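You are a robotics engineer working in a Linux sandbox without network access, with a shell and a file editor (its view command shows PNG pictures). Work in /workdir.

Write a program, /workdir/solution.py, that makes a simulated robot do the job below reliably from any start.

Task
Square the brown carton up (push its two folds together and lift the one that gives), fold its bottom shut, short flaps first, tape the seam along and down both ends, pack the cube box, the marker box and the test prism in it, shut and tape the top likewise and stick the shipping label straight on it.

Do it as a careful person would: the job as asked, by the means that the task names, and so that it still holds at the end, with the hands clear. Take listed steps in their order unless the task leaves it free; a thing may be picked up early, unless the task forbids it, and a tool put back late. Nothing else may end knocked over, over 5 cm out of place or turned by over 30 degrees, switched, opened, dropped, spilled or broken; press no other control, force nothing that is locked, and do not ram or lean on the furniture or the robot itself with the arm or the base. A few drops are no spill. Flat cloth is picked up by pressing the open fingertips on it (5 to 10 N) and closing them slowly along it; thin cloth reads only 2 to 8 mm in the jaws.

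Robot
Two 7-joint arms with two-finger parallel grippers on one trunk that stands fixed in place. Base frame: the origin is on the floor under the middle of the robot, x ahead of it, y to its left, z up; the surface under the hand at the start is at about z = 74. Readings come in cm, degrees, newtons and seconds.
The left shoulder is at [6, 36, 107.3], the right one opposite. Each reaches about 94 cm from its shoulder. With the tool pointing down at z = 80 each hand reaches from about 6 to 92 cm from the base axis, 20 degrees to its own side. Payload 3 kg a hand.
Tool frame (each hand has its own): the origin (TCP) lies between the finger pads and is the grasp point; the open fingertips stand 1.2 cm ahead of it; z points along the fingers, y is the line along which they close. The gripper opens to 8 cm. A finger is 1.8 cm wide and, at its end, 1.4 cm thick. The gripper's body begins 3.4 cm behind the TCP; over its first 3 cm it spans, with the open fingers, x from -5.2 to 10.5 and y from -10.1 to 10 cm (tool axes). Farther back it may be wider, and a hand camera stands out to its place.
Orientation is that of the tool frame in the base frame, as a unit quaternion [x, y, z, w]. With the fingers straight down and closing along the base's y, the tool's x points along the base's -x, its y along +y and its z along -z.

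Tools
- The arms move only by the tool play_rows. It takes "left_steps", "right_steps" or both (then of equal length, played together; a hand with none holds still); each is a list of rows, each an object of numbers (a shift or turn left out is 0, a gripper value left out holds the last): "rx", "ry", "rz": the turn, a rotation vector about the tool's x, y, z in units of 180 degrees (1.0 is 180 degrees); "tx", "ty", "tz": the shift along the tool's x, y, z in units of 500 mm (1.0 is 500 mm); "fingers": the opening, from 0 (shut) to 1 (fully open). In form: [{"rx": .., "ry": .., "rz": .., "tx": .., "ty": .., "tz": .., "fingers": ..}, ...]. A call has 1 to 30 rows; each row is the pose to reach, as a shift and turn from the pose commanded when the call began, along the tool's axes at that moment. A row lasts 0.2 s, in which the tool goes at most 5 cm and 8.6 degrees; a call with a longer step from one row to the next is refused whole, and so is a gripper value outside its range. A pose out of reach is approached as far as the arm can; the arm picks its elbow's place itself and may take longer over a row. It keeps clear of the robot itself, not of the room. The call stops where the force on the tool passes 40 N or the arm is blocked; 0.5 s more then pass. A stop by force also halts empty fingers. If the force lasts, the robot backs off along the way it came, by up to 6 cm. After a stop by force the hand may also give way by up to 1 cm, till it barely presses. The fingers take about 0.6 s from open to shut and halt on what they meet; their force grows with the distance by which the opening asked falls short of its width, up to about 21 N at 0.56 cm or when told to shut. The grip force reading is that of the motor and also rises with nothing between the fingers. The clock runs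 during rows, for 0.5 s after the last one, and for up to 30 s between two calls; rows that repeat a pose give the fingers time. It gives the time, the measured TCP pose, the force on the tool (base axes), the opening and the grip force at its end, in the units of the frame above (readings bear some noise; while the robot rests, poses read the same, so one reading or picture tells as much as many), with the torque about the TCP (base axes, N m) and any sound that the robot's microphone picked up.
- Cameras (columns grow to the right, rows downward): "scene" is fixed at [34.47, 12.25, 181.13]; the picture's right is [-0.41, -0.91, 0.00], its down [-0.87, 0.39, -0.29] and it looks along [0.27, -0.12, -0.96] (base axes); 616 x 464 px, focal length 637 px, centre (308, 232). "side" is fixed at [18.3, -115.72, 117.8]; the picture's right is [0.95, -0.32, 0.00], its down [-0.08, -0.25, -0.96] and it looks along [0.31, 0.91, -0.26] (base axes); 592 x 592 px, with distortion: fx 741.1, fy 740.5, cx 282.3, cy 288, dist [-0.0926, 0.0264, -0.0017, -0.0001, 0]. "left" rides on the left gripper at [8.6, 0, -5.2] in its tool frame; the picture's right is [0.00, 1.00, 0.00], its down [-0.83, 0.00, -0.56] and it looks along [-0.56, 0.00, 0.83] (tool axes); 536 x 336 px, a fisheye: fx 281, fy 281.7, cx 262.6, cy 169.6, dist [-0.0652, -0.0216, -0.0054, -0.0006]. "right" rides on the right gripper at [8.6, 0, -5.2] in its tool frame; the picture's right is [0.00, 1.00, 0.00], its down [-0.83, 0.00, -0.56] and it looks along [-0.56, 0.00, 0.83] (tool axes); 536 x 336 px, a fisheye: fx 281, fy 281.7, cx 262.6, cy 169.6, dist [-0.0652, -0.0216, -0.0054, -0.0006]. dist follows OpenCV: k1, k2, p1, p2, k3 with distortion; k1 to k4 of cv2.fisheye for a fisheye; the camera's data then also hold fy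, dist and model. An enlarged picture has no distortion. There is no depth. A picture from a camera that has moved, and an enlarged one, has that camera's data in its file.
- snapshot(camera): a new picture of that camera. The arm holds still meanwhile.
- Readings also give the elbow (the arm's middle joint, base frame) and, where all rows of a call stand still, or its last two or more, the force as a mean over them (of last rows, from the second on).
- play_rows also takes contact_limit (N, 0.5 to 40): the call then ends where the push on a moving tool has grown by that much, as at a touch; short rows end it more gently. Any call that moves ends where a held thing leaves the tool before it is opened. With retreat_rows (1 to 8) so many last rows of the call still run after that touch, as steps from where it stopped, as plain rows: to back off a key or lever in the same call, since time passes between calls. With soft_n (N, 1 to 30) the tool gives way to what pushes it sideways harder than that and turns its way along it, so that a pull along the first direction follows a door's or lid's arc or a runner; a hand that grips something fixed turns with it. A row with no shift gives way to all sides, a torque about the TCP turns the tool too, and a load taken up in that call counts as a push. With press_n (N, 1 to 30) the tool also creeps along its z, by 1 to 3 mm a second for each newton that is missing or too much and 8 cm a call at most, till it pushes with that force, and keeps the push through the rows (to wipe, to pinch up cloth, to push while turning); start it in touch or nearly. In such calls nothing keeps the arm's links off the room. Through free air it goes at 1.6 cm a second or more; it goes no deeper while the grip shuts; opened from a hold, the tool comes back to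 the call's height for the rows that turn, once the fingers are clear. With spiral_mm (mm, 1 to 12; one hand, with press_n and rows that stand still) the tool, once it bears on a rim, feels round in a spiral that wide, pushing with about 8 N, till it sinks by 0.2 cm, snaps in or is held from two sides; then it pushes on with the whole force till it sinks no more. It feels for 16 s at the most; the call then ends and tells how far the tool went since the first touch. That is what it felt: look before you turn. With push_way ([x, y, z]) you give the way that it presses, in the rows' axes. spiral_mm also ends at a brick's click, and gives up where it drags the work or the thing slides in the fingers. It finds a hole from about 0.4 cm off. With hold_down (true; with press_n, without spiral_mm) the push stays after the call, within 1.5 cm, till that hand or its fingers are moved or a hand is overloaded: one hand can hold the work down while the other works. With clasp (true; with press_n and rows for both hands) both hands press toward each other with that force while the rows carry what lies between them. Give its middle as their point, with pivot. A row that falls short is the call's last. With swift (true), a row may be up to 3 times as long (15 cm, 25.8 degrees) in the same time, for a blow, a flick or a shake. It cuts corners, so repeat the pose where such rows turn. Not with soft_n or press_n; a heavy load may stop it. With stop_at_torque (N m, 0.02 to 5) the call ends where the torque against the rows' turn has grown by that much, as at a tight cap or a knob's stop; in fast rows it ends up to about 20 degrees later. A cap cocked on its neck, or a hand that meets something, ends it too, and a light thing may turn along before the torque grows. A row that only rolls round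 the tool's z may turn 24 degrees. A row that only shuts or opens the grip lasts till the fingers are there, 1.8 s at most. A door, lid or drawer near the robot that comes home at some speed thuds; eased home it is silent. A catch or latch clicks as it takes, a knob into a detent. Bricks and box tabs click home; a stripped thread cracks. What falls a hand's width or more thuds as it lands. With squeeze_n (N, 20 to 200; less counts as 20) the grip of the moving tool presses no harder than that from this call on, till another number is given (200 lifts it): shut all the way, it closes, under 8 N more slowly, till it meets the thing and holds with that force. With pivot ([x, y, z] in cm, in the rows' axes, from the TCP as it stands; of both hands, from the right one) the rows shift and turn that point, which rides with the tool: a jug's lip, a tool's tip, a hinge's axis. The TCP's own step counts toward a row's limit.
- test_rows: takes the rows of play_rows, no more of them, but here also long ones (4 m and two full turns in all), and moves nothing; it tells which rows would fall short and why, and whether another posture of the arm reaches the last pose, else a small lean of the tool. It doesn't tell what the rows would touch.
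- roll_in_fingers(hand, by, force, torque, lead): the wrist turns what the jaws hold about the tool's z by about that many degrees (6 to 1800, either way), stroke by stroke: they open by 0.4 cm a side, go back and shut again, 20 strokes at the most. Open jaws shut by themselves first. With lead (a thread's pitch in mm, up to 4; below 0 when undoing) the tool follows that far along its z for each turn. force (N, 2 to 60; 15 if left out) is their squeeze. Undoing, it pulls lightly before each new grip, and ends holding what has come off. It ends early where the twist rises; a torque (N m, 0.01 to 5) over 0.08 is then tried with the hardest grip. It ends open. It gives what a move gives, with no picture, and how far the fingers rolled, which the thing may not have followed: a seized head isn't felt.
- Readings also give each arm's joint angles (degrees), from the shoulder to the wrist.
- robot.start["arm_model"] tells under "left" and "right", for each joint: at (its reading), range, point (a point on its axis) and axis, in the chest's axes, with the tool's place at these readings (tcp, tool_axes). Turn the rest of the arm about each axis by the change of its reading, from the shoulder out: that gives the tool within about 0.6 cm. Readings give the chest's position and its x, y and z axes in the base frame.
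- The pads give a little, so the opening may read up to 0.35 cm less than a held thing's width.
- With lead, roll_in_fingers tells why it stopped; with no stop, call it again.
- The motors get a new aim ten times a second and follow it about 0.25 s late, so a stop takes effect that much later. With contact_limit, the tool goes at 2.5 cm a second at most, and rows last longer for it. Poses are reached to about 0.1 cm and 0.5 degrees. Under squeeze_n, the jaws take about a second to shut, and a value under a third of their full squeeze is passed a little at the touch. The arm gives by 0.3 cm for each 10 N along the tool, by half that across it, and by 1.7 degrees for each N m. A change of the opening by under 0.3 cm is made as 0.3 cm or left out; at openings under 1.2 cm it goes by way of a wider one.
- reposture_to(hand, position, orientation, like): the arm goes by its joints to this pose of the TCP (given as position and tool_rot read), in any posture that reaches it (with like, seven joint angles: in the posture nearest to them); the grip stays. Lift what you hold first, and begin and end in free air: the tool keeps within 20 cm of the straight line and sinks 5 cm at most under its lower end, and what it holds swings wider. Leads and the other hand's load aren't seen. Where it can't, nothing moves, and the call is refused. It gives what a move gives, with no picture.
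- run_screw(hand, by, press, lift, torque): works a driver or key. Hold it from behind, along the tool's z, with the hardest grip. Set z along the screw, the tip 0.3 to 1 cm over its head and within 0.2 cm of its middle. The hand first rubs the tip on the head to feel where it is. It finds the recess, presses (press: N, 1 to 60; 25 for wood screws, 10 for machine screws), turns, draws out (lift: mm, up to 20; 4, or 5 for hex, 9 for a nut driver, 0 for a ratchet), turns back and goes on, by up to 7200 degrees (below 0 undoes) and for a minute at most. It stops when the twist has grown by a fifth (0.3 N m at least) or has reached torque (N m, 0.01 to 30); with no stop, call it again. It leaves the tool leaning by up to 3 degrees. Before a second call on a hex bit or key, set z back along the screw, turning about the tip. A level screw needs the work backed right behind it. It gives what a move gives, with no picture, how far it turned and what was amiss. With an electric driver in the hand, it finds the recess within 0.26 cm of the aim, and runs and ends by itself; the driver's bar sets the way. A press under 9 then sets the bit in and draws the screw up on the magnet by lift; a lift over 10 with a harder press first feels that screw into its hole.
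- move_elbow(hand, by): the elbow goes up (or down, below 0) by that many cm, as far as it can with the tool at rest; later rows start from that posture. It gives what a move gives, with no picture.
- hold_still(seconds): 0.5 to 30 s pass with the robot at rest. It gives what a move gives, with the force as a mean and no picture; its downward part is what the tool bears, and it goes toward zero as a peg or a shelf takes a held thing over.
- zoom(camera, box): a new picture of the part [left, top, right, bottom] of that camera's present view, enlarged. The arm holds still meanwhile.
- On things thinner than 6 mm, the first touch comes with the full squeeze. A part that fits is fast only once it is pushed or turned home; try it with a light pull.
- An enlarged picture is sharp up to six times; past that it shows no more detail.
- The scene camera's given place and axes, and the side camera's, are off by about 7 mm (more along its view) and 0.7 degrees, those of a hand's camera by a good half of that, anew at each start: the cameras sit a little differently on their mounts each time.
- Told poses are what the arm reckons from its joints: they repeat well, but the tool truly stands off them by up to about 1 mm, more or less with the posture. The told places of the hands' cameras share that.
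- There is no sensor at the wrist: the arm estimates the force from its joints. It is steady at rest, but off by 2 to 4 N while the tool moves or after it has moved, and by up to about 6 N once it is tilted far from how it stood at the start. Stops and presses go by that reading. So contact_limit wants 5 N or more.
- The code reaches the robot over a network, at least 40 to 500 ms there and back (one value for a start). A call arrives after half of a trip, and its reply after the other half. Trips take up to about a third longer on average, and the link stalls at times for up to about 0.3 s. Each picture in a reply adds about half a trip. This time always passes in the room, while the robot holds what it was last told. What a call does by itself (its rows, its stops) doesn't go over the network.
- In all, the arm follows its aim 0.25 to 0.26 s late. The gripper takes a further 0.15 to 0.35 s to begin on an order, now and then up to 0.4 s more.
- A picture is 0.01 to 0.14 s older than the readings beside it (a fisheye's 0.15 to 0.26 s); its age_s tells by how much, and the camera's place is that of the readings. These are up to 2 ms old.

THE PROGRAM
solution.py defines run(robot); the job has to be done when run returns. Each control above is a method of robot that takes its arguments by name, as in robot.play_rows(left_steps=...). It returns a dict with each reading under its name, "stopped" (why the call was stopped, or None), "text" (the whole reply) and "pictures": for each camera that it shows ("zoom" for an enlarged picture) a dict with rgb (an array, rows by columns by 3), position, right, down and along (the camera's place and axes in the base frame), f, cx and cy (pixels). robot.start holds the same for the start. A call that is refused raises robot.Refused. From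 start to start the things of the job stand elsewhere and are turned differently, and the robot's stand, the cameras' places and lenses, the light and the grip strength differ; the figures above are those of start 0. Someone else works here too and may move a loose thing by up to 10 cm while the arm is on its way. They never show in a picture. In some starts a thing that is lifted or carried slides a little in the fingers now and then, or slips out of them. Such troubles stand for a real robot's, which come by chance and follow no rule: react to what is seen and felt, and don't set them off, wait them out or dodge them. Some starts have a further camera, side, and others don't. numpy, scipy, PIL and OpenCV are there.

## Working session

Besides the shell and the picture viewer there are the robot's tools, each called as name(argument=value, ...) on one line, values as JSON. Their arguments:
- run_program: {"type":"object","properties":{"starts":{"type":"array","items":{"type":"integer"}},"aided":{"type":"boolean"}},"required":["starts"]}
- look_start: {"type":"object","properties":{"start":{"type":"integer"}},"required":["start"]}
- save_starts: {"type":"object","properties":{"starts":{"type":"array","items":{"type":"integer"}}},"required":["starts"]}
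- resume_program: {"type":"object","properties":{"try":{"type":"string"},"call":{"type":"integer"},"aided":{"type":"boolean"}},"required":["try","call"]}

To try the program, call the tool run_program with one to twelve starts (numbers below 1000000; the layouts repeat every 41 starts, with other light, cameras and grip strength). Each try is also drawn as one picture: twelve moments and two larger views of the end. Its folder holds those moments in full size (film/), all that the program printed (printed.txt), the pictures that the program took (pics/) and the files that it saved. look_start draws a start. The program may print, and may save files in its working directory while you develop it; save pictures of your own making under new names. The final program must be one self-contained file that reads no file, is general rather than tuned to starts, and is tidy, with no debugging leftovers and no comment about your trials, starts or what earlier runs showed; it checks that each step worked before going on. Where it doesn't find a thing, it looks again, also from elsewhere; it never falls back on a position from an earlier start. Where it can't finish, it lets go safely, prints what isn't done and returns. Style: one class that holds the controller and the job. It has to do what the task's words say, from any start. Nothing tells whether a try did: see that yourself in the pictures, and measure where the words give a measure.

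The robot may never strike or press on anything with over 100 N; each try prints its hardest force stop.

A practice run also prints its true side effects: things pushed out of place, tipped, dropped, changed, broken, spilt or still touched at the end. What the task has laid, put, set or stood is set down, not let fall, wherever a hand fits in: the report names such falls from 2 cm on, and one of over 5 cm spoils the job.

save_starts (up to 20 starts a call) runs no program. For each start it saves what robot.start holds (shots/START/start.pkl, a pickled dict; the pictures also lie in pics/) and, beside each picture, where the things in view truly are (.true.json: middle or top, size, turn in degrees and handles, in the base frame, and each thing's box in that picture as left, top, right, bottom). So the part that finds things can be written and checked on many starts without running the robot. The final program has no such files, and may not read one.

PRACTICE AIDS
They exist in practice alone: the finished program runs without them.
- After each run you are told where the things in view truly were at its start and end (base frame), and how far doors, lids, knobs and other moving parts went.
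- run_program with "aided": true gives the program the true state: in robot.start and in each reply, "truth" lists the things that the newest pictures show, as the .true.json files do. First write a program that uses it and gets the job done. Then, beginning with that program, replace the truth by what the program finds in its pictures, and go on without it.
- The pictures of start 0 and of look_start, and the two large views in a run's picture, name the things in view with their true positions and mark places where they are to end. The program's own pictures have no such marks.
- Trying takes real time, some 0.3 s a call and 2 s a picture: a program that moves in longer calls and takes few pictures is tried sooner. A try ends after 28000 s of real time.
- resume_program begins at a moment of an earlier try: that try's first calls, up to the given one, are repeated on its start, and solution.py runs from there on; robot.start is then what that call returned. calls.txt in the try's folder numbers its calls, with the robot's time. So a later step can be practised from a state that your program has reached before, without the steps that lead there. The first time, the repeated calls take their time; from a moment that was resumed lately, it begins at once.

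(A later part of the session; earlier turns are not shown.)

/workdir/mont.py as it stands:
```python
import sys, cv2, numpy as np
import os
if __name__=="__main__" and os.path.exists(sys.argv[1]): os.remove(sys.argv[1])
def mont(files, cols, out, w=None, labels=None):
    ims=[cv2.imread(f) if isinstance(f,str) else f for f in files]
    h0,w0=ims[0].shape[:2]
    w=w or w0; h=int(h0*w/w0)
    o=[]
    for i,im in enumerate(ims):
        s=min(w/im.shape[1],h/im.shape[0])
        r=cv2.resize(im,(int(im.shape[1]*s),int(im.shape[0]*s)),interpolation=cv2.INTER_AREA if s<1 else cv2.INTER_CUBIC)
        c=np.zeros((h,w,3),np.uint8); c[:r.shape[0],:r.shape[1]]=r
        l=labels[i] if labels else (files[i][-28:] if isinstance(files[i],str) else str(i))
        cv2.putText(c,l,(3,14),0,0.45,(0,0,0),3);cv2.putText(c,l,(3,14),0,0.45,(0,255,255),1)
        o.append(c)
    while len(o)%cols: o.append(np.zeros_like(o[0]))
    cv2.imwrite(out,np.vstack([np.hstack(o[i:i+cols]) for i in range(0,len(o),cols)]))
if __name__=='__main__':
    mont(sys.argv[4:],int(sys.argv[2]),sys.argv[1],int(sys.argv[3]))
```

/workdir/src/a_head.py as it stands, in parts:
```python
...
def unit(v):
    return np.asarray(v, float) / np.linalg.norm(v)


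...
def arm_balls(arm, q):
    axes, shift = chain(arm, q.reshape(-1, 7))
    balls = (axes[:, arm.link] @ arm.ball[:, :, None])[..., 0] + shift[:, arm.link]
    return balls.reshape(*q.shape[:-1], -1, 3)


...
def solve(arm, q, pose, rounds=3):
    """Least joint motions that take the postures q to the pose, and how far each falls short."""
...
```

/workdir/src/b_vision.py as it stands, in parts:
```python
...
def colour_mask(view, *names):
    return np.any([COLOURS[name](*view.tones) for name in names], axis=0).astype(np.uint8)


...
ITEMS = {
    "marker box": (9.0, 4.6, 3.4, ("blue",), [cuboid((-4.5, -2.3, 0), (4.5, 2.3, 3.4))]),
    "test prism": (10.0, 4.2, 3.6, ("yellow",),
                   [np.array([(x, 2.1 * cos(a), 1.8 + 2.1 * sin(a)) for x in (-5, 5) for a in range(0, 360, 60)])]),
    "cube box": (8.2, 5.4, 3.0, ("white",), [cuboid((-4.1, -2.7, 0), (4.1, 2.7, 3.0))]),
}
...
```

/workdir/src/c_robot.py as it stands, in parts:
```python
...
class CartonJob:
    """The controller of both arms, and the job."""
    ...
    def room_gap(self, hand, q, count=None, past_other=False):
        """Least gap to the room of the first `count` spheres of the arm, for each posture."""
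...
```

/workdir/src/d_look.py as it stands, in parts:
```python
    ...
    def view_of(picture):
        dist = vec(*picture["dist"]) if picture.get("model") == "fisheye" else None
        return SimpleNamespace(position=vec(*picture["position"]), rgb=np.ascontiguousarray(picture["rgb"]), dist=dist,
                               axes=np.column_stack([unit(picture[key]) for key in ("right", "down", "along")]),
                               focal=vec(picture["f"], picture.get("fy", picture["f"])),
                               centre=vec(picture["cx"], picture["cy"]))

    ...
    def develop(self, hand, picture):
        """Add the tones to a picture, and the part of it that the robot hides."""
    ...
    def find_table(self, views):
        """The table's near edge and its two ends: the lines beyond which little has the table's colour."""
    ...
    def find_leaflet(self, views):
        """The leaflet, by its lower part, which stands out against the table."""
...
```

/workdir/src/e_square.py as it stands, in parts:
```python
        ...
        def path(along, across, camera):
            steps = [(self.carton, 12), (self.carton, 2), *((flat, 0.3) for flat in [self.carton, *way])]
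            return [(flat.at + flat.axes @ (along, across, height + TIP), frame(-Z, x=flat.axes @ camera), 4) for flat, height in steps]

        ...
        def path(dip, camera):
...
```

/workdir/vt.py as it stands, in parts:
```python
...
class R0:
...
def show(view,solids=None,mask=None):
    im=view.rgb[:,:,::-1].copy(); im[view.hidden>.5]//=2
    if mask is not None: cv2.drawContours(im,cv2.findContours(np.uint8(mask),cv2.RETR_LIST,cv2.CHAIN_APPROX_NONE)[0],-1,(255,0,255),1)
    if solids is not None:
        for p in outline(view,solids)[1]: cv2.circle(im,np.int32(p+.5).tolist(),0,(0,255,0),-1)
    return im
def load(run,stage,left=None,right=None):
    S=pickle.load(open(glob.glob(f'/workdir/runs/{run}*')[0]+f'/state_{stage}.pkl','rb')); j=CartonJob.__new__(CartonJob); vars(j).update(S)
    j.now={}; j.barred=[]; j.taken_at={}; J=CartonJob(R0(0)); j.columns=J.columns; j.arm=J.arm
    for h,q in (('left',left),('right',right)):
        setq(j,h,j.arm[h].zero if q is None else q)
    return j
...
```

```bash
cd /workdir; sed -n '/== turn/,$p' runs/077_start32/log.txt | grep -v "^## plan" | sed 's/ r\[.*q\[[^]]*\]//' | cut -c1-260 | sed -n 10,48p
```

```text
## saw [60.6 -6.8] y-40.5 o92.5 f[-41.   0. -49.  -1.] s0.91 | C[65.6, -0.4, 79.2] y-40 t90 I[60.3, -6.6, 74.8] w[87.7] b-,-,-,- t-46,0,-45,-0 
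264 repo t653 l[75.9 17.1 89.2] F[-2.  -0.3  1.3] g0.00 q[ 20  45  -1  78 -22  63 -68]
265 hold t654 l[75.9 17.  89.3] F[-1.9 -0.3  1.4] g0.00 q[ 20  45  -1  78 -22  62 -68]
## item cube box [74.2 17.2] y82 s0.93 true ([74.1, 17.3, 75.5], -98.0)
267 repo t656 l[74.3 17.2 89.3] F[-1.1  1.   1.6] g0.00 q[ 20  42  -1  83 -22  61 -67]
268 hold t657 l[74.3 17.1 89.3] F[-1.   1.1  1.6] g0.00 q[ 20  42  -1  83 -22  61 -67]
## item cube box [74.3 17.2] y82 s0.94 true ([74.1, 17.3, 75.5], -98.0)
270 repo t660 l[ 85.3  33.2 123.2] F[-0.4  0.4  2. ] g0.00 q[ -8  26  17  73 -32  48 -58]
271 repo t662 l[ 73.    5.8 115.3] F[ 0.3 -0.7  2.2] g0.00 q[ -3  20  35  93 -44  48 -81]
272 repo t664 l[70.3 17.1 86.2] F[-1.   0.5  1.4] g0.00 q[-22  48  46  97 -41  54 -59]
273 play t666 l[74.2 17.3 79.2] F[-1.3  0.7  2. ] g0.00 q[-16  59  40  84 -43  53 -61]
274 play t668 l[74.3 17.2 78.2] F[-2.4  2.   7.8] g0.00 q[-15  60  40  84 -44  52 -61]
275 play t673 l[71.6 15.8 79.3] F[-1.3 -0.5  0.3] g0.00 q[ -21   60   48   90  -52   55 -114]
276 play t675 l[67.9 15.6 85.8] F[-1.6  1.5  1. ] g8.02 q[ -28   51   55  101  -50   56 -112] !stopped in row 6 (left hand): the arm was blocked; the commanded pose is now the measured one ['the left forearm leant on something, up to 15 N']
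## ! 276 stopped in row 6 (left hand): the arm was blocked; the commanded pose is now the measured  the left forearm leant on something, up to 15 N
## STOPPED 276 in take_item: a move was stopped (stopped in row 6 (left hand): the arm was blocked; the commanded pose is now the measured one)
277 play t676 l[67.9 15.6 85.8] F[-1.6  1.4  0.6] g8.02 q[ -28   51   55  101  -50   56 -112]
278 play t680 l[ 67.9  15.7 101. ] F[-1.4  1.4  0.9] g8.02 q[ -34   40   66   97  -39   69 -117]
279 repo t681 l[69.2 16.5 98.1] F[-1.   0.8  1. ] g8.02 q[ -34   43   65   98  -48   67 -112] !stopped (left hand): the arm was blocked; the commanded pose is now the measured one ['the left forearm leant on something, up to 19 N', 'stopped (left hand): the ar
## ! 279 stopped (left hand): the arm was blocked; the commanded pose is now the measured one the left forearm leant on something, up to 19 N stopped (left hand): the arm was blocked; the commanded pose is now the 
## costs [17]
## STOPPED 279 in take_item: an arm was stopped on its way (stopped (left hand): the arm was blocked; the commanded pose is now the measured one)
280 play t684 l[ 69.1  16.4 101.1] F[-1.   0.4  1. ] g8.02 q[ -35   41   67   97  -46   69 -114]
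281 repo t686 l[70.6 16.4 96.9] F[-0.9  1.3  2.5] g8.02 q[ -32   43   63   99  -55   63 -108] !stopped (left hand): the arm was blocked; the commanded pose is now the measured one ['the left forearm leant on something, up to 47 N', 'hardest press of base, trun
## ! 281 stopped (left hand): the arm was blocked; the commanded pose is now the measured one the left forearm leant on something, up to 47 N hardest press of base, trunk or arm so far: 37 N stopped (left hand): th
## costs [17]
## STOPPED 281 in take_item: an arm was stopped on its way (stopped (left hand): the arm was blocked; the commanded pose is now the measured one)
282 play t687 l[ 70.   16.1 101. ] F[-0.7  0.5  1.6] g8.02 q[ -33   40   66   98  -51   66 -110] !None ['hardest press of base, trunk or arm so far: 37 N']
## ! 282  hardest press of base, trunk or arm so far: 37 N
283 repo t689 l[71.4 16.6 95.9] F[-1.5  0.7  1.7] g8.02 q[ -33   46   64   99  -63   63 -104] !stopped (left hand): the arm was blocked; the commanded pose is now the measured one ['the left forearm leant on something, up to 22 N', 'hardest press of base, trun
## ! 283 stopped (left hand): the arm was blocked; the commanded pose is now the measured one the left forearm leant on something, up to 22 N hardest press of base, trunk or arm so far: 37 N stopped (left hand): th
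## costs [17]
## STOPPED 283 in take_item: an arm was stopped on its way (stopped (left hand): the arm was blocked; the commanded pose is now the measured one)
284 play t691 l[ 70.6  16.2 100.9] F[-0.2 -0.7  0.1] g8.02 q[ -35   42   68   99  -58   66 -106] !None ['hardest press of base, trunk or arm so far: 37 N']
## ! 284  hardest press of base, trunk or arm so far: 37 N
285 repo t692 l[71.2 16.4 99. ] F[0.5 0.8 1. ] g8.02 q[ -34   44   68   99  -62   65 -104] !stopped (left hand): the arm was blocked; the commanded pose is now the measured one ['the left forearm leant on something, up to 25 N', 'hardest press of base, trunk o
## ! 285 stopped (left hand): the arm was blocked; the commanded pose is now the measured one the left forearm leant on something, up to 25 N hardest press of base, trunk or arm so far: 37 N stopped (left hand): th
## costs [17]
## STOPPED 285 in take_item: an arm was stopped on its way (stopped (left hand): the arm was blocked; the commanded pose is now the measured one)
```

View /workdir/runs/077_start32/film.png

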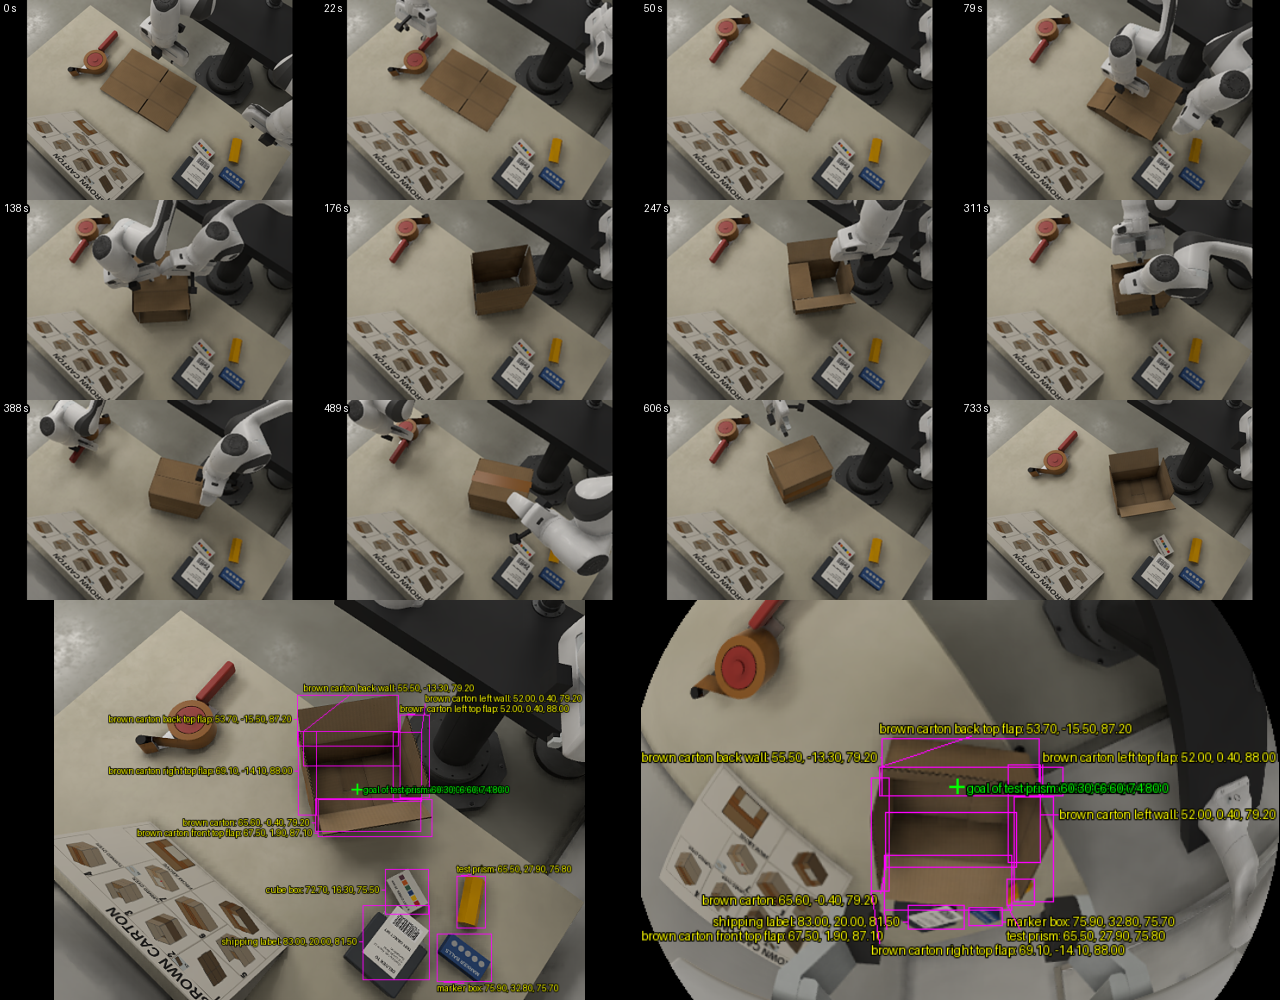

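```bash
cd /workdir; grep "^## tab" runs/07[137]*/log.txt | cut -c1-90; ls shots/32 shots/32/pics; cat vt.py | head -40
```

```text
runs/071_start12/log.txt:## tab 48 56 -67 leaf [97.5 -7.5] cam [ 0.5  0.5 -0.2 -0.1 -0.2 -
runs/071_start2/log.txt:## tab 24 47 -77 leaf [ 71.9 -17.1] cam [-0.1  0.1 -0.3  0.1 -0.3 
runs/071_start22/log.txt:## tab 45 47 -77 leaf [ 93.3 -24.6] cam [-0.4  0.6 -0.  -0.4 -0.2
runs/071_start30/log.txt:## tab 43 46 -76 leaf [ 90.6 -19.2] cam [ 0.1  0.  -0.6 -0.2 -0.2
runs/073_start2/log.txt:## tab 24 47 -77 leaf [ 71.9 -17.2] cam [-0.1  0.1 -0.3  0.1 -0.3 
runs/073_start34/log.txt:## tab 25 47 -76 leaf [ 74.  -16.8] cam [-0.   0.  -0.   0.2  0.1
runs/073_start35/log.txt:## tab 44 57 -66 leaf [ 88.  -17.4] cam [ 0.2  0.1 -0.1  0.2 -0.1
runs/073_start8/log.txt:## tab 38 47 -76 leaf [ 88.8 -17. ] cam [-0.1  0.4  0.3  0.  -0.2 
runs/077_start1/log.txt:## tab 52 50 -72 leaf [64.2 53.1] cam [ 0.1  0.2  0.4  0.1 -0.2  0
runs/077_start11/log.txt:## tab 39 48 -76 leaf [ 77.7 -10.2] cam [ 0.5 -0.2 -0.   0.3  0.3
runs/077_start13/log.txt:## tab 43 47 -75 leaf [84.2 -6.6] cam [-0.4  0.4  0.3 -0.2 -0.3 -
runs/077_start24/log.txt:## tab 34 47 -77 leaf [ 82.5 -17. ] cam [-0.2  0.4  0.1  0.1  0.2
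runs/077_start32/log.txt:## tab 49 49 -73 leaf [ 97.4 -17.2] cam [ 0.1  0.1 -0.2 -0.1  0.1
runs/077_start39/log.txt:## tab 34 47 -76 leaf [ 78.5 -22.5] cam [ 0.4 -0.1 -0.3  0.3 -0.4
runs/077_start5/log.txt:## tab 39 46 -77 leaf [85.5 -6.5] cam [ 0.2  0.3 -0.6  0.3 -0.2 -0
runs/077_start6/log.txt:## tab 48 46 -76 leaf [ 93.5 -15.9] cam [ 0.2  0.5 -0.1 -0.1  0.3 
shots/32:
pics
start.pkl

shots/32/pics:
000_left.json
000_left.png
000_left.true.json
000_right.json
000_right.png
000_right.true.json
000_scene.json
000_scene.png
000_scene.true.json
000_side.json
000_side.png
000_side.true.json
"""offline harness for survey pictures"""
import pickle,glob,time,numpy as np,cv2
from mont import mont
np.set_printoptions(precision=2,suppress=True,linewidth=170)
src=''.join(open(f).read() for f in sorted(glob.glob('/workdir/src/*.py')))
exec(compile(src,'job','exec'),globals())
class R0:
    def __init__(s,n): s.start=pickle.load(open(f'/workdir/shots/{n%41 if n%41<40 else 0}/start.pkl','rb'))
def survey(n):
    d=pickle.load(open(f'/workdir/runs/038_start{n}/survey.pkl','rb')); j=CartonJob(R0(n)); V=[]
    for h,p,T,r in d: j.now=r; V.append(j.develop(h,p))
    return j,V,d[-1][2]
def show(view,solids=None,mask=None):
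    im=view.rgb[:,:,::-1].copy(); im[view.hidden>.5]//=2
    if mask is not None: cv2.drawContours(im,cv2.findContours(np.uint8(mask),cv2.RETR_LIST,cv2.CHAIN_APPROX_NONE)[0],-1,(255,0,255),1)
    if solids is not None:
        for p in outline(view,solids)[1]: cv2.circle(im,np.int32(p+.5).tolist(),0,(0,255,0),-1)
    return im
def load(run,stage,left=None,right=None):
    S=pickle.load(open(glob.glob(f'/workdir/runs/{run}*')[0]+f'/state_{stage}.pkl','rb')); j=CartonJob.__new__(CartonJob); vars(j).update(S)
    j.now={}; j.barred=[]; j.taken_at={}; J=CartonJob(R0(0)); j.columns=J.columns; j.arm=J.arm
    for h,q in (('left',left),('right',right)):
        setq(j,h,j.arm[h].zero if q is None else q)
    return j
def setq(j,h,q):
    q=np.array(q,float); p,R=tool_pose(j.arm[h],q); j.now[h+'_joint angles']=q; j.now[h+'_position']=p; j.now[h+'_tool_rot']=Rotation.from_matrix(R).as_quat(); j.now[h+'_grip_width']=4; j.aim[h]=(p,R)
def why(j,tr):
    o=''
    for h,t in tr.items():
        arm=j.arm[h]; m=np.minimum(t-arm.limits[:,0],arm.limits[:,1]-t); g=j.room_gap(h,t,LINK_BALLS)
        o+=f"{h[0]}{t[0].round().astype(int).tolist()} margin {m.min():.0f}(j{m.min(0).argmin()+1}) gap {g.min():.1f}@{g.argmin()} sp {np.abs(np.diff(t,axis=0)).max():.0f} | "
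    if len(tr)==2:
        G=ball_gap(arm_balls(j.arm['left'],tr['left']),j.arm['left'].radius,arm_balls(j.arm['right'],tr['right']),j.arm['right'].radius); G[:,LINK_BALLS:,LINK_BALLS:]=G[:,LINK_BALLS-3:,-8:]=G[:,-8:,LINK_BALLS-3:]=99
        i=np.unravel_index(G.argmin(),G.shape); o+=f'mutual {G.min():.1f} at {[int(a) for a in i]} of {len(G)}'
    return o
```

```bash
cd /workdir; cat > /tmp/a.py <<'E'
import sys; sys.path.insert(0,'/workdir')
from vt import *
j=load('077_start32','turn')
print(j.left_end,j.right_end,j.near_edge)
arm=j.arm['left']
for q in ([-21,60,48,90,-52,55,-114],[-28,51,55,101,-50,56,-112],[-34,40,66,97,-39,69,-117],[-34,43,65,98,-48,67,-112],[-32,43,63,99,-55,63,-108],[-33,46,64,99,-63,63,-104],[-34,44,68,99,-62,65,-104],[-35,42,68,99,-58,66,-106]):
    b=arm_balls(arm,np.array([q],float))[0]; i=(b[:,1]+arm.radius).argmax(); print(q,i,b[i],arm.radius[i],'gap',j.room_gap('left',np.array([q],float),18), 'fore',b[7],b[9])
V=pickle.load(open('runs/077_start32/views.pkl','rb'))
ims=[v[3]['rgb'][:,:,::-1] for v in V if v[1]=='survey' and v[2]=='left']
V=pickle.load(open('runs/077_start1/views.pkl','rb'))
ims+=[v[3]['rgb'][:,:,::-1] for v in V if v[1]=='survey' and v[2]=='left'][:3]
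cv2.imwrite('/tmp/o.png',np.vstack([np.hstack(ims[:3]),np.hstack(ims[3:6])]))
E
python /tmp/a.py
```

```text
49.0 -73.0 48.66666666666667
[-21, 60, 48, 90, -52, 55, -114] 3 [ 31.54  45.82 123.11] 6.0 gap [5.18] fore [ 49.59  37.11 115.84] [ 53.81  21.67 106.  ]
[-28, 51, 55, 101, -50, 56, -112] 3 [ 27.68  47.54 127.19] 6.0 gap [3.46] fore [ 46.52  38.07 121.55] [ 50.13  22.25 112.07]
[-34, 40, 66, 97, -39, 69, -117] 3 [ 22.83  47.37 131.51] 6.0 gap [3.63] fore [ 42.28  37.83 131.34] [ 48.84  21.28 125.32]
[-34, 43, 65, 98, -48, 67, -112] 3 [ 23.86  48.06 130.42] 6.0 gap [2.94] fore [ 43.37  38.61 129.26] [ 49.25  22.35 121.92]
[-32, 43, 63, 99, -55, 63, -108] 3 [ 24.27  47.43 130.42] 6.0 gap [3.57] fore [ 43.63  37.68 128.62] [ 48.81  21.9  119.85]
[-33, 46, 64, 99, -63, 63, -104] 3 [ 25.06  48.39 129.26] 6.0 gap [2.61] fore [ 44.4   38.66 127.11] [ 49.19  23.08 117.78]
[-34, 44, 68, 99, -62, 65, -104] 3 [ 24.19  48.29 130.04] 6.0 gap [2.71] fore [ 43.29  37.91 129.2 ] [ 48.1   21.91 120.6 ]
[-35, 42, 68, 99, -58, 66, -106] 3 [ 23.32  48.14 130.79] 6.0 gap [2.86] fore [ 42.61  38.11 130.3 ] [ 47.96  22.11 122.03]
```

View /tmp/o.png

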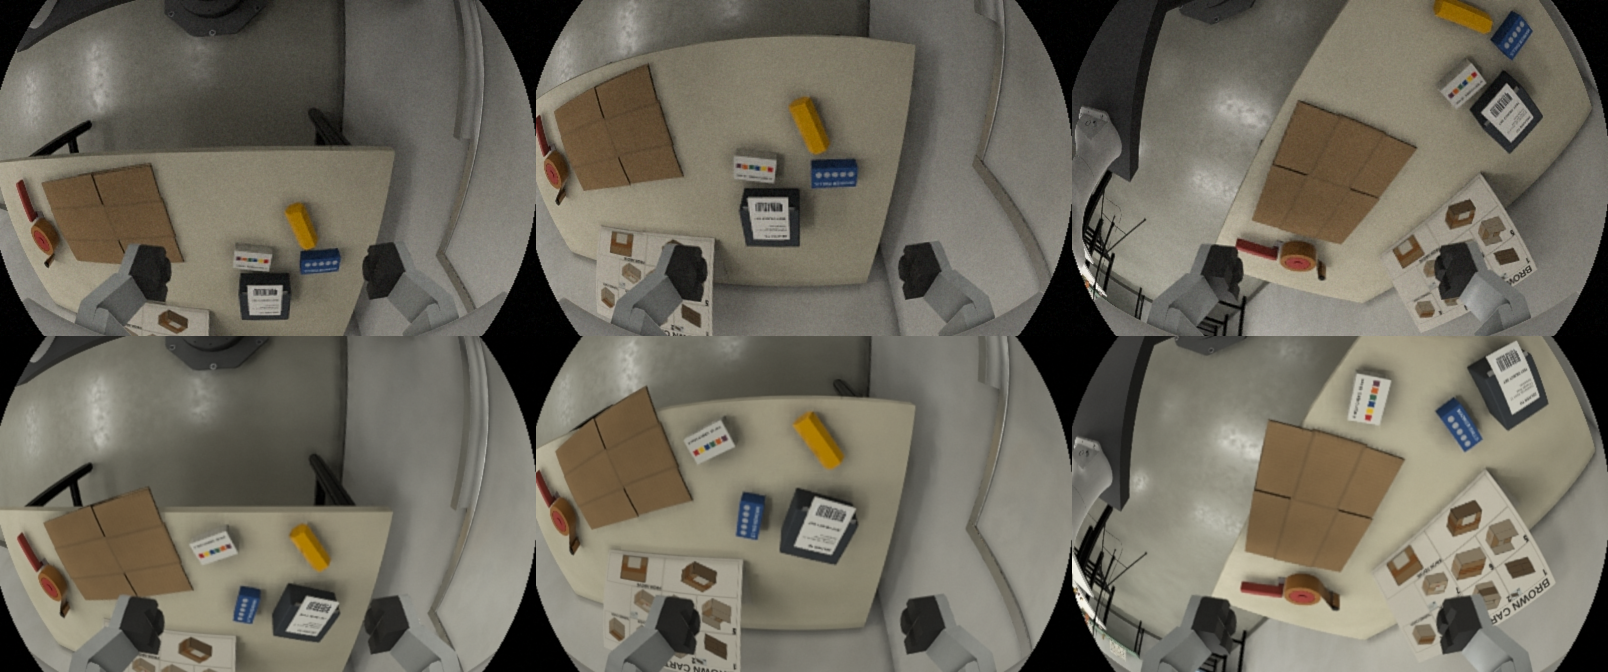

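```bash
cd /workdir; grep -n "def on_level" -A14 src/b_vision.py; grep -n "^def " src/b_vision.py | tr '\n' ' '; cat > /tmp/a.py <<'E'
import sys; sys.path.insert(0,'/workdir')
from vt import *
j=load('077_start32','turn')
arm=j.arm['left']
for q in ([-28,51,55,101,-50,56,-112],[-34,40,66,97,-39,69,-117],[-34,43,65,98,-48,67,-112],[-32,43,63,99,-55,63,-108],[-33,46,64,99,-63,63,-104]):
    b=arm_balls(arm,np.array([q],float))[0]; print((b[:9,1]+arm.radius[:9]).round(1),b[5])
V=pickle.load(open('runs/077_start32/views.pkl','rb'))
P=[j.view_of(v[3]) for v in V if v[1]=='survey' and v[2]=='left']
def ray(v,p):
    d=cv2.fisheye.undistortPoints(np.array([[p]],float),np.array([[v.focal[0],0,v.centre[0]],[0,v.focal[1],v.centre[1]],[0,0,1]]),v.dist)[0,0]; return v.axes@unit([*d,1])
def tri(a,b):
    A=sum(np.eye(3)-np.outer(r,r) for r in (ray(P[0],a),ray(P[1],b))); B=sum((np.eye(3)-np.outer(r,r))@v.position for r,v in ((ray(P[0],a),P[0]),(ray(P[1],b),P[1]))); return np.linalg.solve(A,B)
print('corner',tri((440,256),(439,160)),'ledge end',tri((455,138),(441,62)),tri((468,138),(452,62)),'table corner',tri((394,150),(379,45)))
for p in ((344,20),(344,100)):
    r=ray(P[0],p); print('wall foot',P[0].position-r*P[0].position[2]/r[2])
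cv2.imwrite('/tmp/o.png',cv2.resize(np.hstack([p.rgb[:,330:,::-1] for p in P[:2]]),None,fx=3,fy=3))
E
python /tmp/a.py
```

```text
16:def on_level(view, pixels, z):
17-    """Points at height z that these pixels of a pinhole view show."""
18-    flat = (np.asarray(pixels, float) - view.centre) / view.focal
19-    rays = np.concatenate([flat, np.ones_like(flat[..., :1])], -1) @ view.axes.T
20-    return view.position + rays * (z - view.position[2]) / rays[..., 2:]
21-
22-
23-def sample(image, pixels, outside=0.0):
24-    pixels = pixels.astype(np.float32)
25-    return cv2.remap(image, pixels[..., 0], pixels[..., 1], cv2.INTER_LINEAR, borderValue=outside)
26-
27-
28-def tones(rgb, table):
29-    """Redness, blueness and lightness of each pixel, as logarithms against the table's colour."""
30-    level = np.log((cv2.GaussianBlur(rgb.astype(np.float32), (0, 0), 0.8) + 4) / (table + 4).astype(np.float32))
4:def project(view, points): 16:def on_level(view, pixels, z): 23:def sample(image, pixels, outside=0.0): 28:def tones(rgb, table): 45:def colour_mask(view, *names): 49:def blobs(mask, least): 56:def draw(view, hulls): 65:def outline(view, solids): 87:def fit(views, masks, model, start, spread, reaches=(3, 3, 3, 2, 2, 1.2, 1.2, 0.7, 0.7, 0.5, 0.5)): 121:def resampled(view, axes, focal, centre, size): 131:def close_up(view, point, radius, size=220): 138:def overhead(view): 146:def cuboid(low, high): 150:def disc(x, y, radius, *heights): 154:def standing_at(solids, x, y, yaw): 162:def carton_shape(opening, lower, upper): 182:def lying_shape(opening, far=OPEN): 188:def upright_shape(opening, lower, upper): 193:def hinge_height(lower): 223:def gun_boxes(gun): 230:def gun_balls(grip): [47.4 37.6 47.8 53.5 53.3 45.1 49.6 44.1 36.6] [ 32.46  38.86 127.02]
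[47.1 37.9 47.7 53.4 52.8 44.8 49.4 43.8 36.1] [ 27.24  38.56 132.59]
[47.1 37.9 48.  54.1 53.5 45.5 50.2 44.6 37. ] [ 28.44  39.33 131.44]
[47.2 37.8 47.7 53.4 52.9 44.8 49.3 43.7 36.2] [ 28.78  38.64 131.21]
[47.1 37.9 48.2 54.4 53.6 45.9 50.4 44.7 37.3] [ 29.64  39.65 130.21]
corner [61.26 50.6  93.83] ledge end [51.07 74.58 59.59] [49.06 73.92 66.12] table corner [49.73 47.13 72.87]
wall foot [14.73 56.13  0.  ]
wall foot [52.52 56.92  0.  ]
```

View /tmp/o.png

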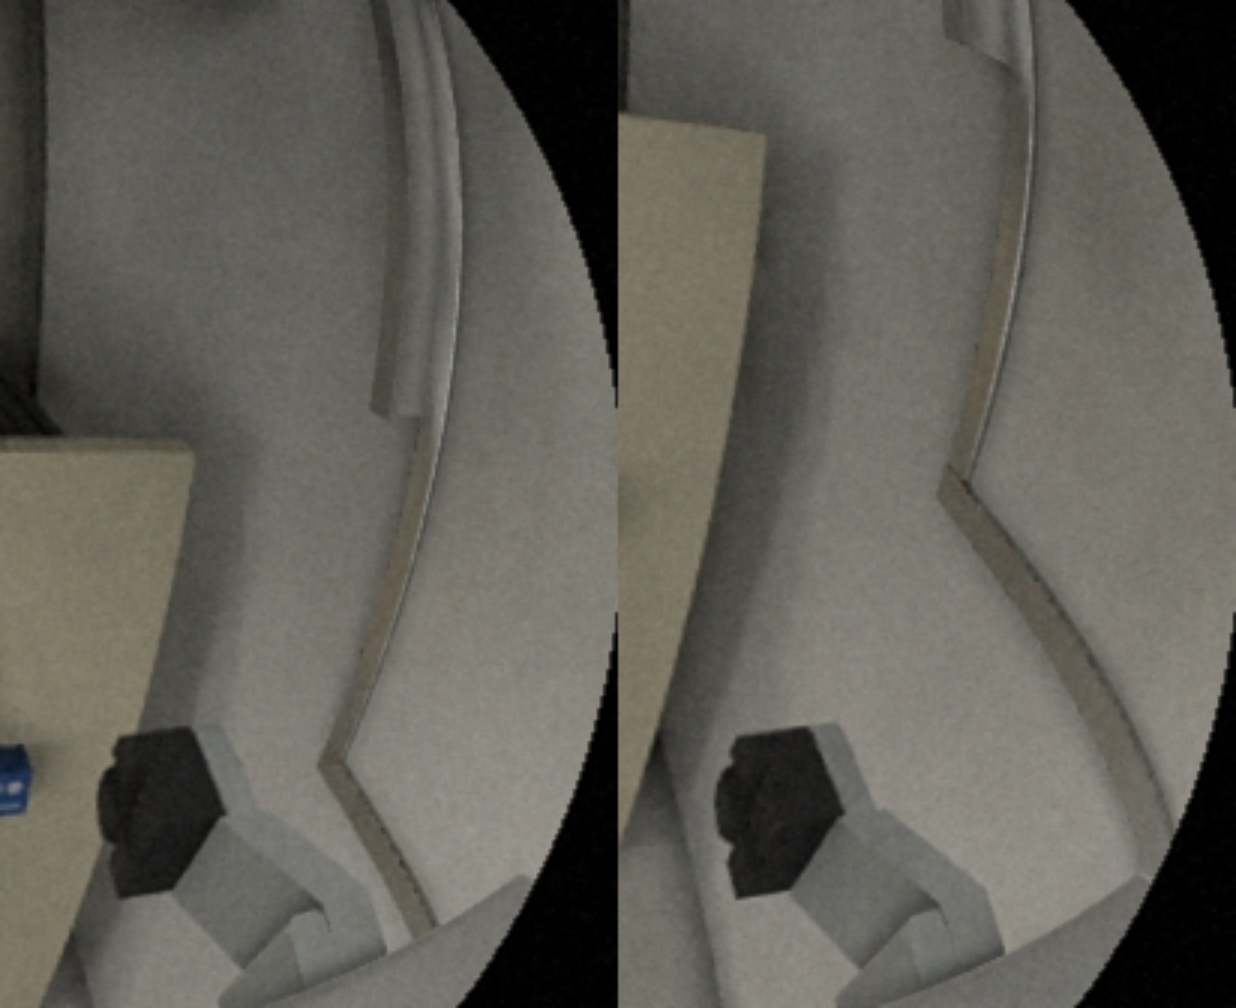

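```bash
cd /workdir; sed -n 28,64p src/b_vision.py; sed -n 121,145p src/b_vision.py; grep -n "^ITEMS" -A16 src/b_vision.py; cat > /tmp/a.py <<'E'
import sys; sys.path.insert(0,'/workdir')
from vt import *
j=load('077_start5','turn')
V=[v for v in pickle.load(open('runs/077_start5/views.pkl','rb')) if v[1]=='pack' and v[2]=='left' and v[0]>286]
ims=[]
for v in V[:6]:
    j.now=v[4]; w=j.develop('left',v[3]); ims.append(show(w,mask=colour_mask(w,*ITEMS['cube box'][3])))
cv2.imwrite('/tmp/o.png',np.vstack([np.hstack(ims[:3]),np.hstack(ims[3:6])]))
E
python /tmp/a.py
```

```text
def tones(rgb, table):
    """Redness, blueness and lightness of each pixel, as logarithms against the table's colour."""
    level = np.log((cv2.GaussianBlur(rgb.astype(np.float32), (0, 0), 0.8) + 4) / (table + 4).astype(np.float32))
    return level[..., 0] - level[..., 1], level[..., 2] - level[..., 1], level[..., 1]


COLOURS = {
    "brown": lambda r, b, light: (r - b > 0.15) & (r < 0.55) & (b > -0.9) & (b < -0.06),
    "red": lambda r, b, light: (r > 0.4) & (b > -0.2) & (light > -2),
    "yellow": lambda r, b, light: (b < -0.65) & (r < 0.38) & (light > -1),
    "blue": lambda r, b, light: (b - r > 0.38) & (light > -2),
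    "dark": lambda r, b, light: (light < -0.7) & (b - r > 0.02) & (b - r < 0.5),
    "white": lambda r, b, light: (b - r > 0.055) & (b - r < 0.3) & (light > -0.7),
    "pale": lambda r, b, light: (b - r > 0.035) & (light > -0.7),
}


def colour_mask(view, *names):
    return np.any([COLOURS[name](*view.tones) for name in names], axis=0).astype(np.uint8)


def blobs(mask, least):
    """The pixels of each patch of at least that size, largest first."""
    _, labels, stats, _ = cv2.connectedComponentsWithStats(mask)
    order = 1 + np.argsort(-stats[1:, cv2.CC_STAT_AREA])
    return [np.argwhere(labels == i)[:, ::-1] for i in order if stats[i, cv2.CC_STAT_AREA] >= least]


def draw(view, hulls):
    """The share of each pixel that the convex polygons cover."""
    height, width = view.hidden.shape
    image = np.zeros((2 * height, 2 * width), np.uint8)
    for hull in hulls:
        cv2.fillConvexPoly(image, np.int32(np.clip(hull * 2 + 0.5, -9000, 9000) * 16), 255, shift=4)
    return cv2.resize(image, (width, height), interpolation=cv2.INTER_AREA).astype(np.float32) / 255


def resampled(view, axes, focal, centre, size):
    """The view as a pinhole camera at the same place would see it."""
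    new = SimpleNamespace(**{**vars(view), "axes": axes, "focal": vec(focal, focal), "centre": centre, "dist": None})
    flat = (np.stack(np.meshgrid(np.arange(size[0]), np.arange(size[1])), -1) - centre) / focal
    pixels = project(view, view.position + 50 * (flat @ axes[:, :2].T + axes[:, 2]))
    new.rgb, new.tones = sample(view.rgb, pixels), [sample(tone, pixels) for tone in view.tones]
    new.hidden = sample(view.hidden, pixels, 1.0)
    return new


def close_up(view, point, radius, size=220):
    """A square view of the ball of that radius round the point."""
    way = point - view.position
    focal = size / 2 * np.linalg.norm(way) / radius
    return resampled(view, frame(way, x=view.axes[:, 0]), focal, vec(size, size) / 2, (size, size))


def overhead(view):
    """A view straight down in which a pixel shows the same spot of the table for every camera."""
    centre = (view.position[:2] - (15, -90))[::-1] * 3
    return resampled(view, np.column_stack([-Y, -X, -Z]), 3 * (view.position[2] - TABLE), (480, 330) - centre, (480, 330))


# ---------------------------------------------------------------- shapes, as lists of convex solids

199:ITEMS = {
200-    "marker box": (9.0, 4.6, 3.4, ("blue",), [cuboid((-4.5, -2.3, 0), (4.5, 2.3, 3.4))]),
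201-    "test prism": (10.0, 4.2, 3.6, ("yellow",),
202-                   [np.array([(x, 2.1 * cos(a), 1.8 + 2.1 * sin(a)) for x in (-5, 5) for a in range(0, 360, 60)])]),
203-    "cube box": (8.2, 5.4, 3.0, ("white",), [cuboid((-4.1, -2.7, 0), (4.1, 2.7, 3.0))]),
204-}
205-
206-# The items in the order of packing: the height at which each is held, its place along the seam, the height of what
207-# it is set on, and the roll of the hand that gets it there past the end walls.
208-PACKING = {
209-    "cube box": SimpleNamespace(grip=2.3, along=-2.1, floor=CARD, roll=18),
210-    "marker box": SimpleNamespace(grip=2.6, along=0.4, floor=CARD, roll=0),
211-    "test prism": SimpleNamespace(grip=2.0, along=0.4, floor=CARD + 3.4, roll=0),
212-}
213-PACKING_LEAN = 20.0
214-
215-# The tape gun's frame has its origin in the handle's middle, x toward the nose and z along the roller.
```

View /tmp/o.png

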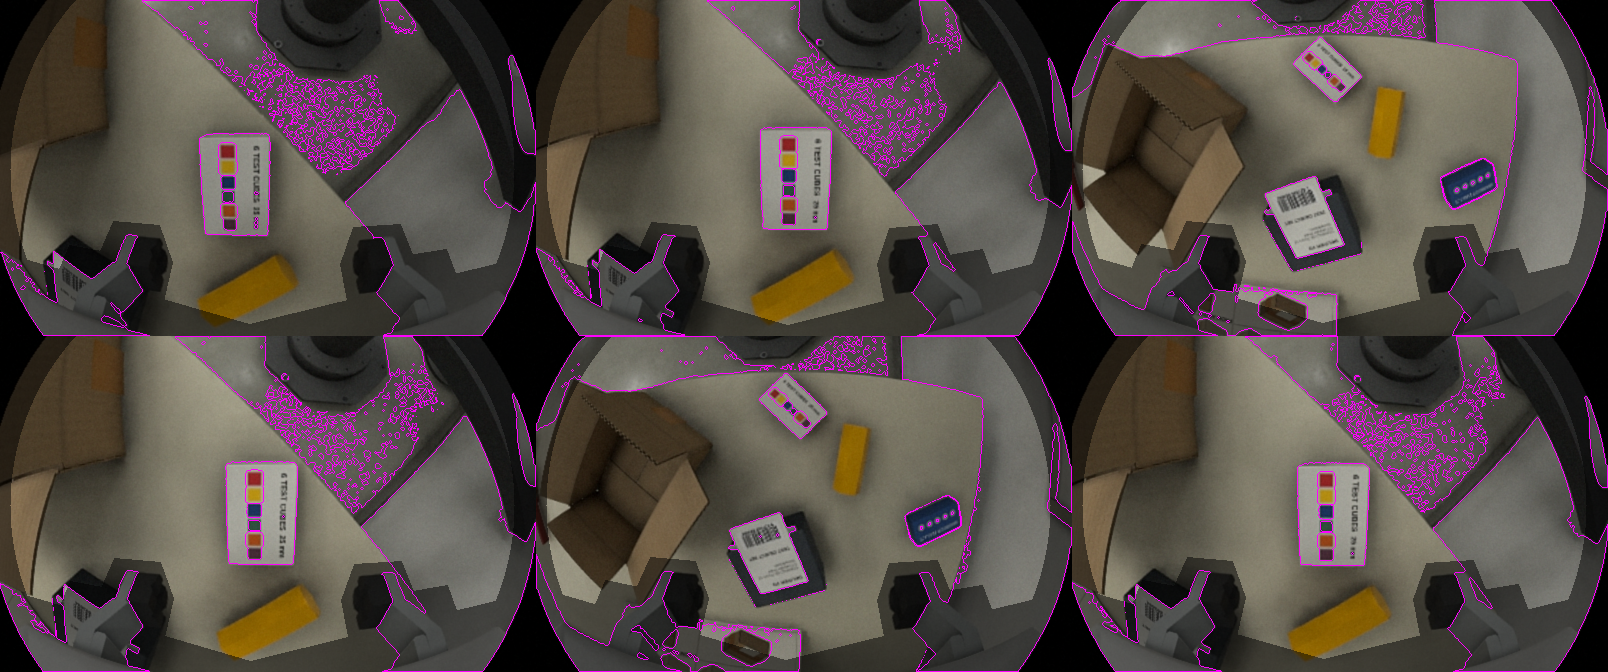

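```bash
cd /workdir; cat > /tmp/a.py <<'E'
import sys; sys.path.insert(0,'/workdir')
from vt import *
import vt
for r in sorted(glob.glob('runs/07[137]_*')):
    V=[v for v in pickle.load(open(r+'/views.pkl','rb')) if v[1]=='survey'][:4]
    n=int(r.split('start')[1]); j=CartonJob(R0(n)); W=[]
    for v in V: j.now=v[4]; W.append(j.develop(v[2],v[3]))
    vt.TABLE_LENGTH=0; j.find_table(W); raw=j.left_end; vt.TABLE_LENGTH=124; j.find_table(W)
    l=j.find_leaflet(W); T={k:t for v in V for k,t in v[5].items()}
    print(n,'near %.1f raw left %.1f right %.1f len %.1f'%(j.near_edge,raw,j.right_end,raw-j.right_end),l and (l.at[:2],round(l.yaw)),T.get('leaflet',{}).get('centre'),T.get('leaflet',{}).get('yaw'))
E
python /tmp/a.py; grep -n "^LEAFLET" -B1 -A1 src/b_vision.py; cat dry.py | head -70
```

```text
12 near 48.3 raw left 56.0 right -67.3 len 123.3 (array([97.48, -7.49]), 1) None None
2 near 24.0 raw left 46.7 right -76.7 len 123.3 (array([ 71.88, -17.11]), -1) [81.4, -17.0, 87.3] -90.0
22 near 44.7 raw left 46.7 right -77.0 len 123.7 (array([ 93.28, -24.59]), -3) None None
30 near 43.0 raw left 46.3 right -76.3 len 122.7 (array([ 90.6 , -19.18]), 4) None None
2 near 24.0 raw left 46.7 right -76.7 len 123.3 (array([ 71.86, -17.17]), -1) [81.4, -17.0, 87.3] -90.0
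34 near 25.0 raw left 47.0 right -76.3 len 123.3 (array([ 74.02, -16.84]), 0) [83.0, -16.4, 87.3] -90.0
35 near 43.7 raw left 57.0 right -66.3 len 123.3 (array([ 87.98, -17.39]), -3) None None
8 near 38.3 raw left 47.0 right -76.3 len 123.3 (array([ 88.78, -16.98]), 1) None None
1 near 52.3 raw left 47.0 right -72.3 len 119.3 (array([64.17, 53.1 ]), -39) None None
11 near 39.0 raw left 47.7 right -76.0 len 123.7 (array([ 77.75, -10.21]), -8) None None
13 near 43.3 raw left 46.3 right -75.0 len 121.3 (array([84.2 , -6.62]), 2) None None
24 near 34.0 raw left 47.0 right -76.7 len 123.7 (array([ 82.5 , -16.99]), 0) None None
32 near 48.7 raw left 46.7 right -73.0 len 119.7 (array([ 97.36, -17.19]), 0) None None
39 near 34.0 raw left 46.7 right -76.3 len 123.0 (array([ 78.54, -22.52]), -11) None None
5 near 38.7 raw left 46.3 right -77.0 len 123.3 (array([85.49, -6.48]), -2) None None
6 near 48.3 raw left 46.3 right -76.3 len 122.7 (array([ 93.52, -15.86]), -4) None None
238-LABEL_SHAPE = [cuboid((-LABEL_LENGTH / 2, -LABEL_WIDTH / 2, FEEDER_HEIGHT), (LABEL_LENGTH / 2, LABEL_WIDTH / 2, FEEDER_HEIGHT))]
239:LEAFLET = block((7.65, 0, 13.25), turn(Y, 30), (0.4, 42, 30.6))
240-
"""kinematic dry run over layouts: python dry.py 0 1 2"""
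from vt import *
import sys, json, traceback
from lay import truth
def table(n):
    import json
    f=f'shots/{n}/pics/000_scene'; d=json.load(open(f+'.json')); im=cv2.imread(f+'.png')[:,:,::-1].astype(float)+4
    v=CartonJob.view_of({**d,'rgb':im}); return v
TAB=json.load(open('tab.json'))
class Refused(Exception): pass
class Dry(CartonJob):
    def __init__(s,n):
        r=R0(n); r.Refused=Refused; CartonJob.__init__(s,r); s.now=dict(s.now); s.T=truth(n); s.n=n; s.notes=[]; s.op={'left':8,'right':8}; s.stage=''; s.legs=0
    def note(s,t):
        t=f'{s.stage}:{t}'
        if t not in s.notes: s.notes.append(t)
    def opening(s,h): return s.op[h]
    def force(s,h): s.fl=not getattr(s,'fl',0); return Z*0
    def wait(s,t): pass
    def picture(s,*a): return None
    def call(s,c,**a):
        if c=='move_elbow':
            if getattr(s,'loud',0): print('elbow',a,s.lastplan[0],s.lastplan[1][a['hand']][0].round())
            setq(s,a['hand'],s.lastplan[1][a['hand']][0]); return
        assert c=='reposture_to',c; setq(s,a['hand'],a['like']); s.legs+=1; return {'stopped':None}
    def try_move(s,step=3.5,swing=7.5,rest=2,options=None,**paths):
        who=sys._getframe(1); who=who.f_back if who.f_code.co_name=='move' else who; name=who.f_code.co_name
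        count=max(map(len,paths.values())); paths={h:[s.aim[h],*p]+[p[-1]]*(count-len(p)) for h,p in paths.items()}
        for h,p in in_steps(paths,3,7).items():
            tr,short=follow(s.arm[h],s.joints(h)[None],p)
            if short[0]>.6: s.note(f'{name} {h} short {short[0]:.0f}')
            balls=arm_balls(s.arm[h],tr[:,0]); 
            for k,bx in s.things.items():
                if k in('carton','label') or k=='tape gun' and name in('grasp_gun','slide_gun','withdraw','grip','lay_gun_down','take_gun','release_gun') or k=='feeder' and name in('take_label','grip') and s.stage=='label' or k==getattr(s,'item',0): continue
                g=np.min([distance_to(balls,b)-s.arm[h].radius for b in bx],0)
                if g.min()<-.2: s.note(f'{name} {h} ball{g.min(0).argmin()} {k} {g.min():.0f}')
            setq(s,h,tr[-1,0]); s.aim[h]=p[-1][:2]
            if getattr(s,'loud',0)==h: print(name,p[-1][0].round(),tr[-1,0].round().astype(int),short.round(1))
            if len(p[-1])>2: s.op[h]=p[-1][2]
        s.sounds.append('rip')
        if name=='grip' and s.op['right']==0: s.op['right']=2.15
        if name=='grip' and s.op['left']==0 and s.stage=='pack': s.op['left']=ITEMS[s.item][1]
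    def prepare(s,*ch):
        s.costs=[]; who=sys._getframe(1).f_code.co_name
        try: return CartonJob.prepare(s,*ch)
        finally:
            if min(s.costs)>22: s.note(f'{who} cost {min(s.costs):.0f}')
    def plan(s,keep=None,**p):
        s.lastplan=r=CartonJob.plan(s,keep,**p); s.costs=getattr(s,'costs',[])+[r[0]]; return r
    def clasp(s,goals,*a):
        f=s.force; k=[0]
        def force(h): k[0]+=1; return s.carton.u*(-20 if k[0]==3 else 0)
        s.force=force; CartonJob.clasp(s,goals,*a); del s.force
    def survey(s):
        T=s.T; s.near_edge,s.left_end,s.right_end,lx,ly,lyaw=TAB[str(s.n)]
        s.station=place(max(55,s.near_edge+15),-10,STATION_YAW); s.note_leaflet(place(lx,ly,lyaw))
        g=T.get('red tape gun') or dict(handles=[[s.near_edge+15,-45,0]],yaw=0); s.note_gun(place(*g['handles'][0][:2],g['yaw']))
        c=T['brown carton']; s.note_carton(place(*c['centre'][:2],c['yaw'],opening=2),lying_shape(2))
        l=T['shipping label']; s.note_label(place(*l['centre'][:2],l['yaw']-90))
        for k in ITEMS:
            if k in T: s.note_item(k,place(*T[k]['centre'][:2],T[k]['yaw']+90*(k=='test prism')))
            else: s.note('no '+k)
        s.gun_home=s.gun; s.home=dict(s.items); s.lookout_views(None)
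    def lookout_views(s,*a,**k): s.go_to_lookouts(); return []
    def look_at_carton(s,shape,extras,spread):
        s.lookout_views(); c=s.carton; e=extras[0]; c=place(*c.at[:2],c.yaw,opening=e[0],flaps=np.array(e[1:],float)); s.note_carton(c,shape(e)); return c
    def find_gun(s,v): s.gun.score=1; return s.gun
    def find_label(s,v): return s.label
    def find_item(s,v,name): return s.items.get(name) or s.home[name]
    def drag_item(s,name,way):
```

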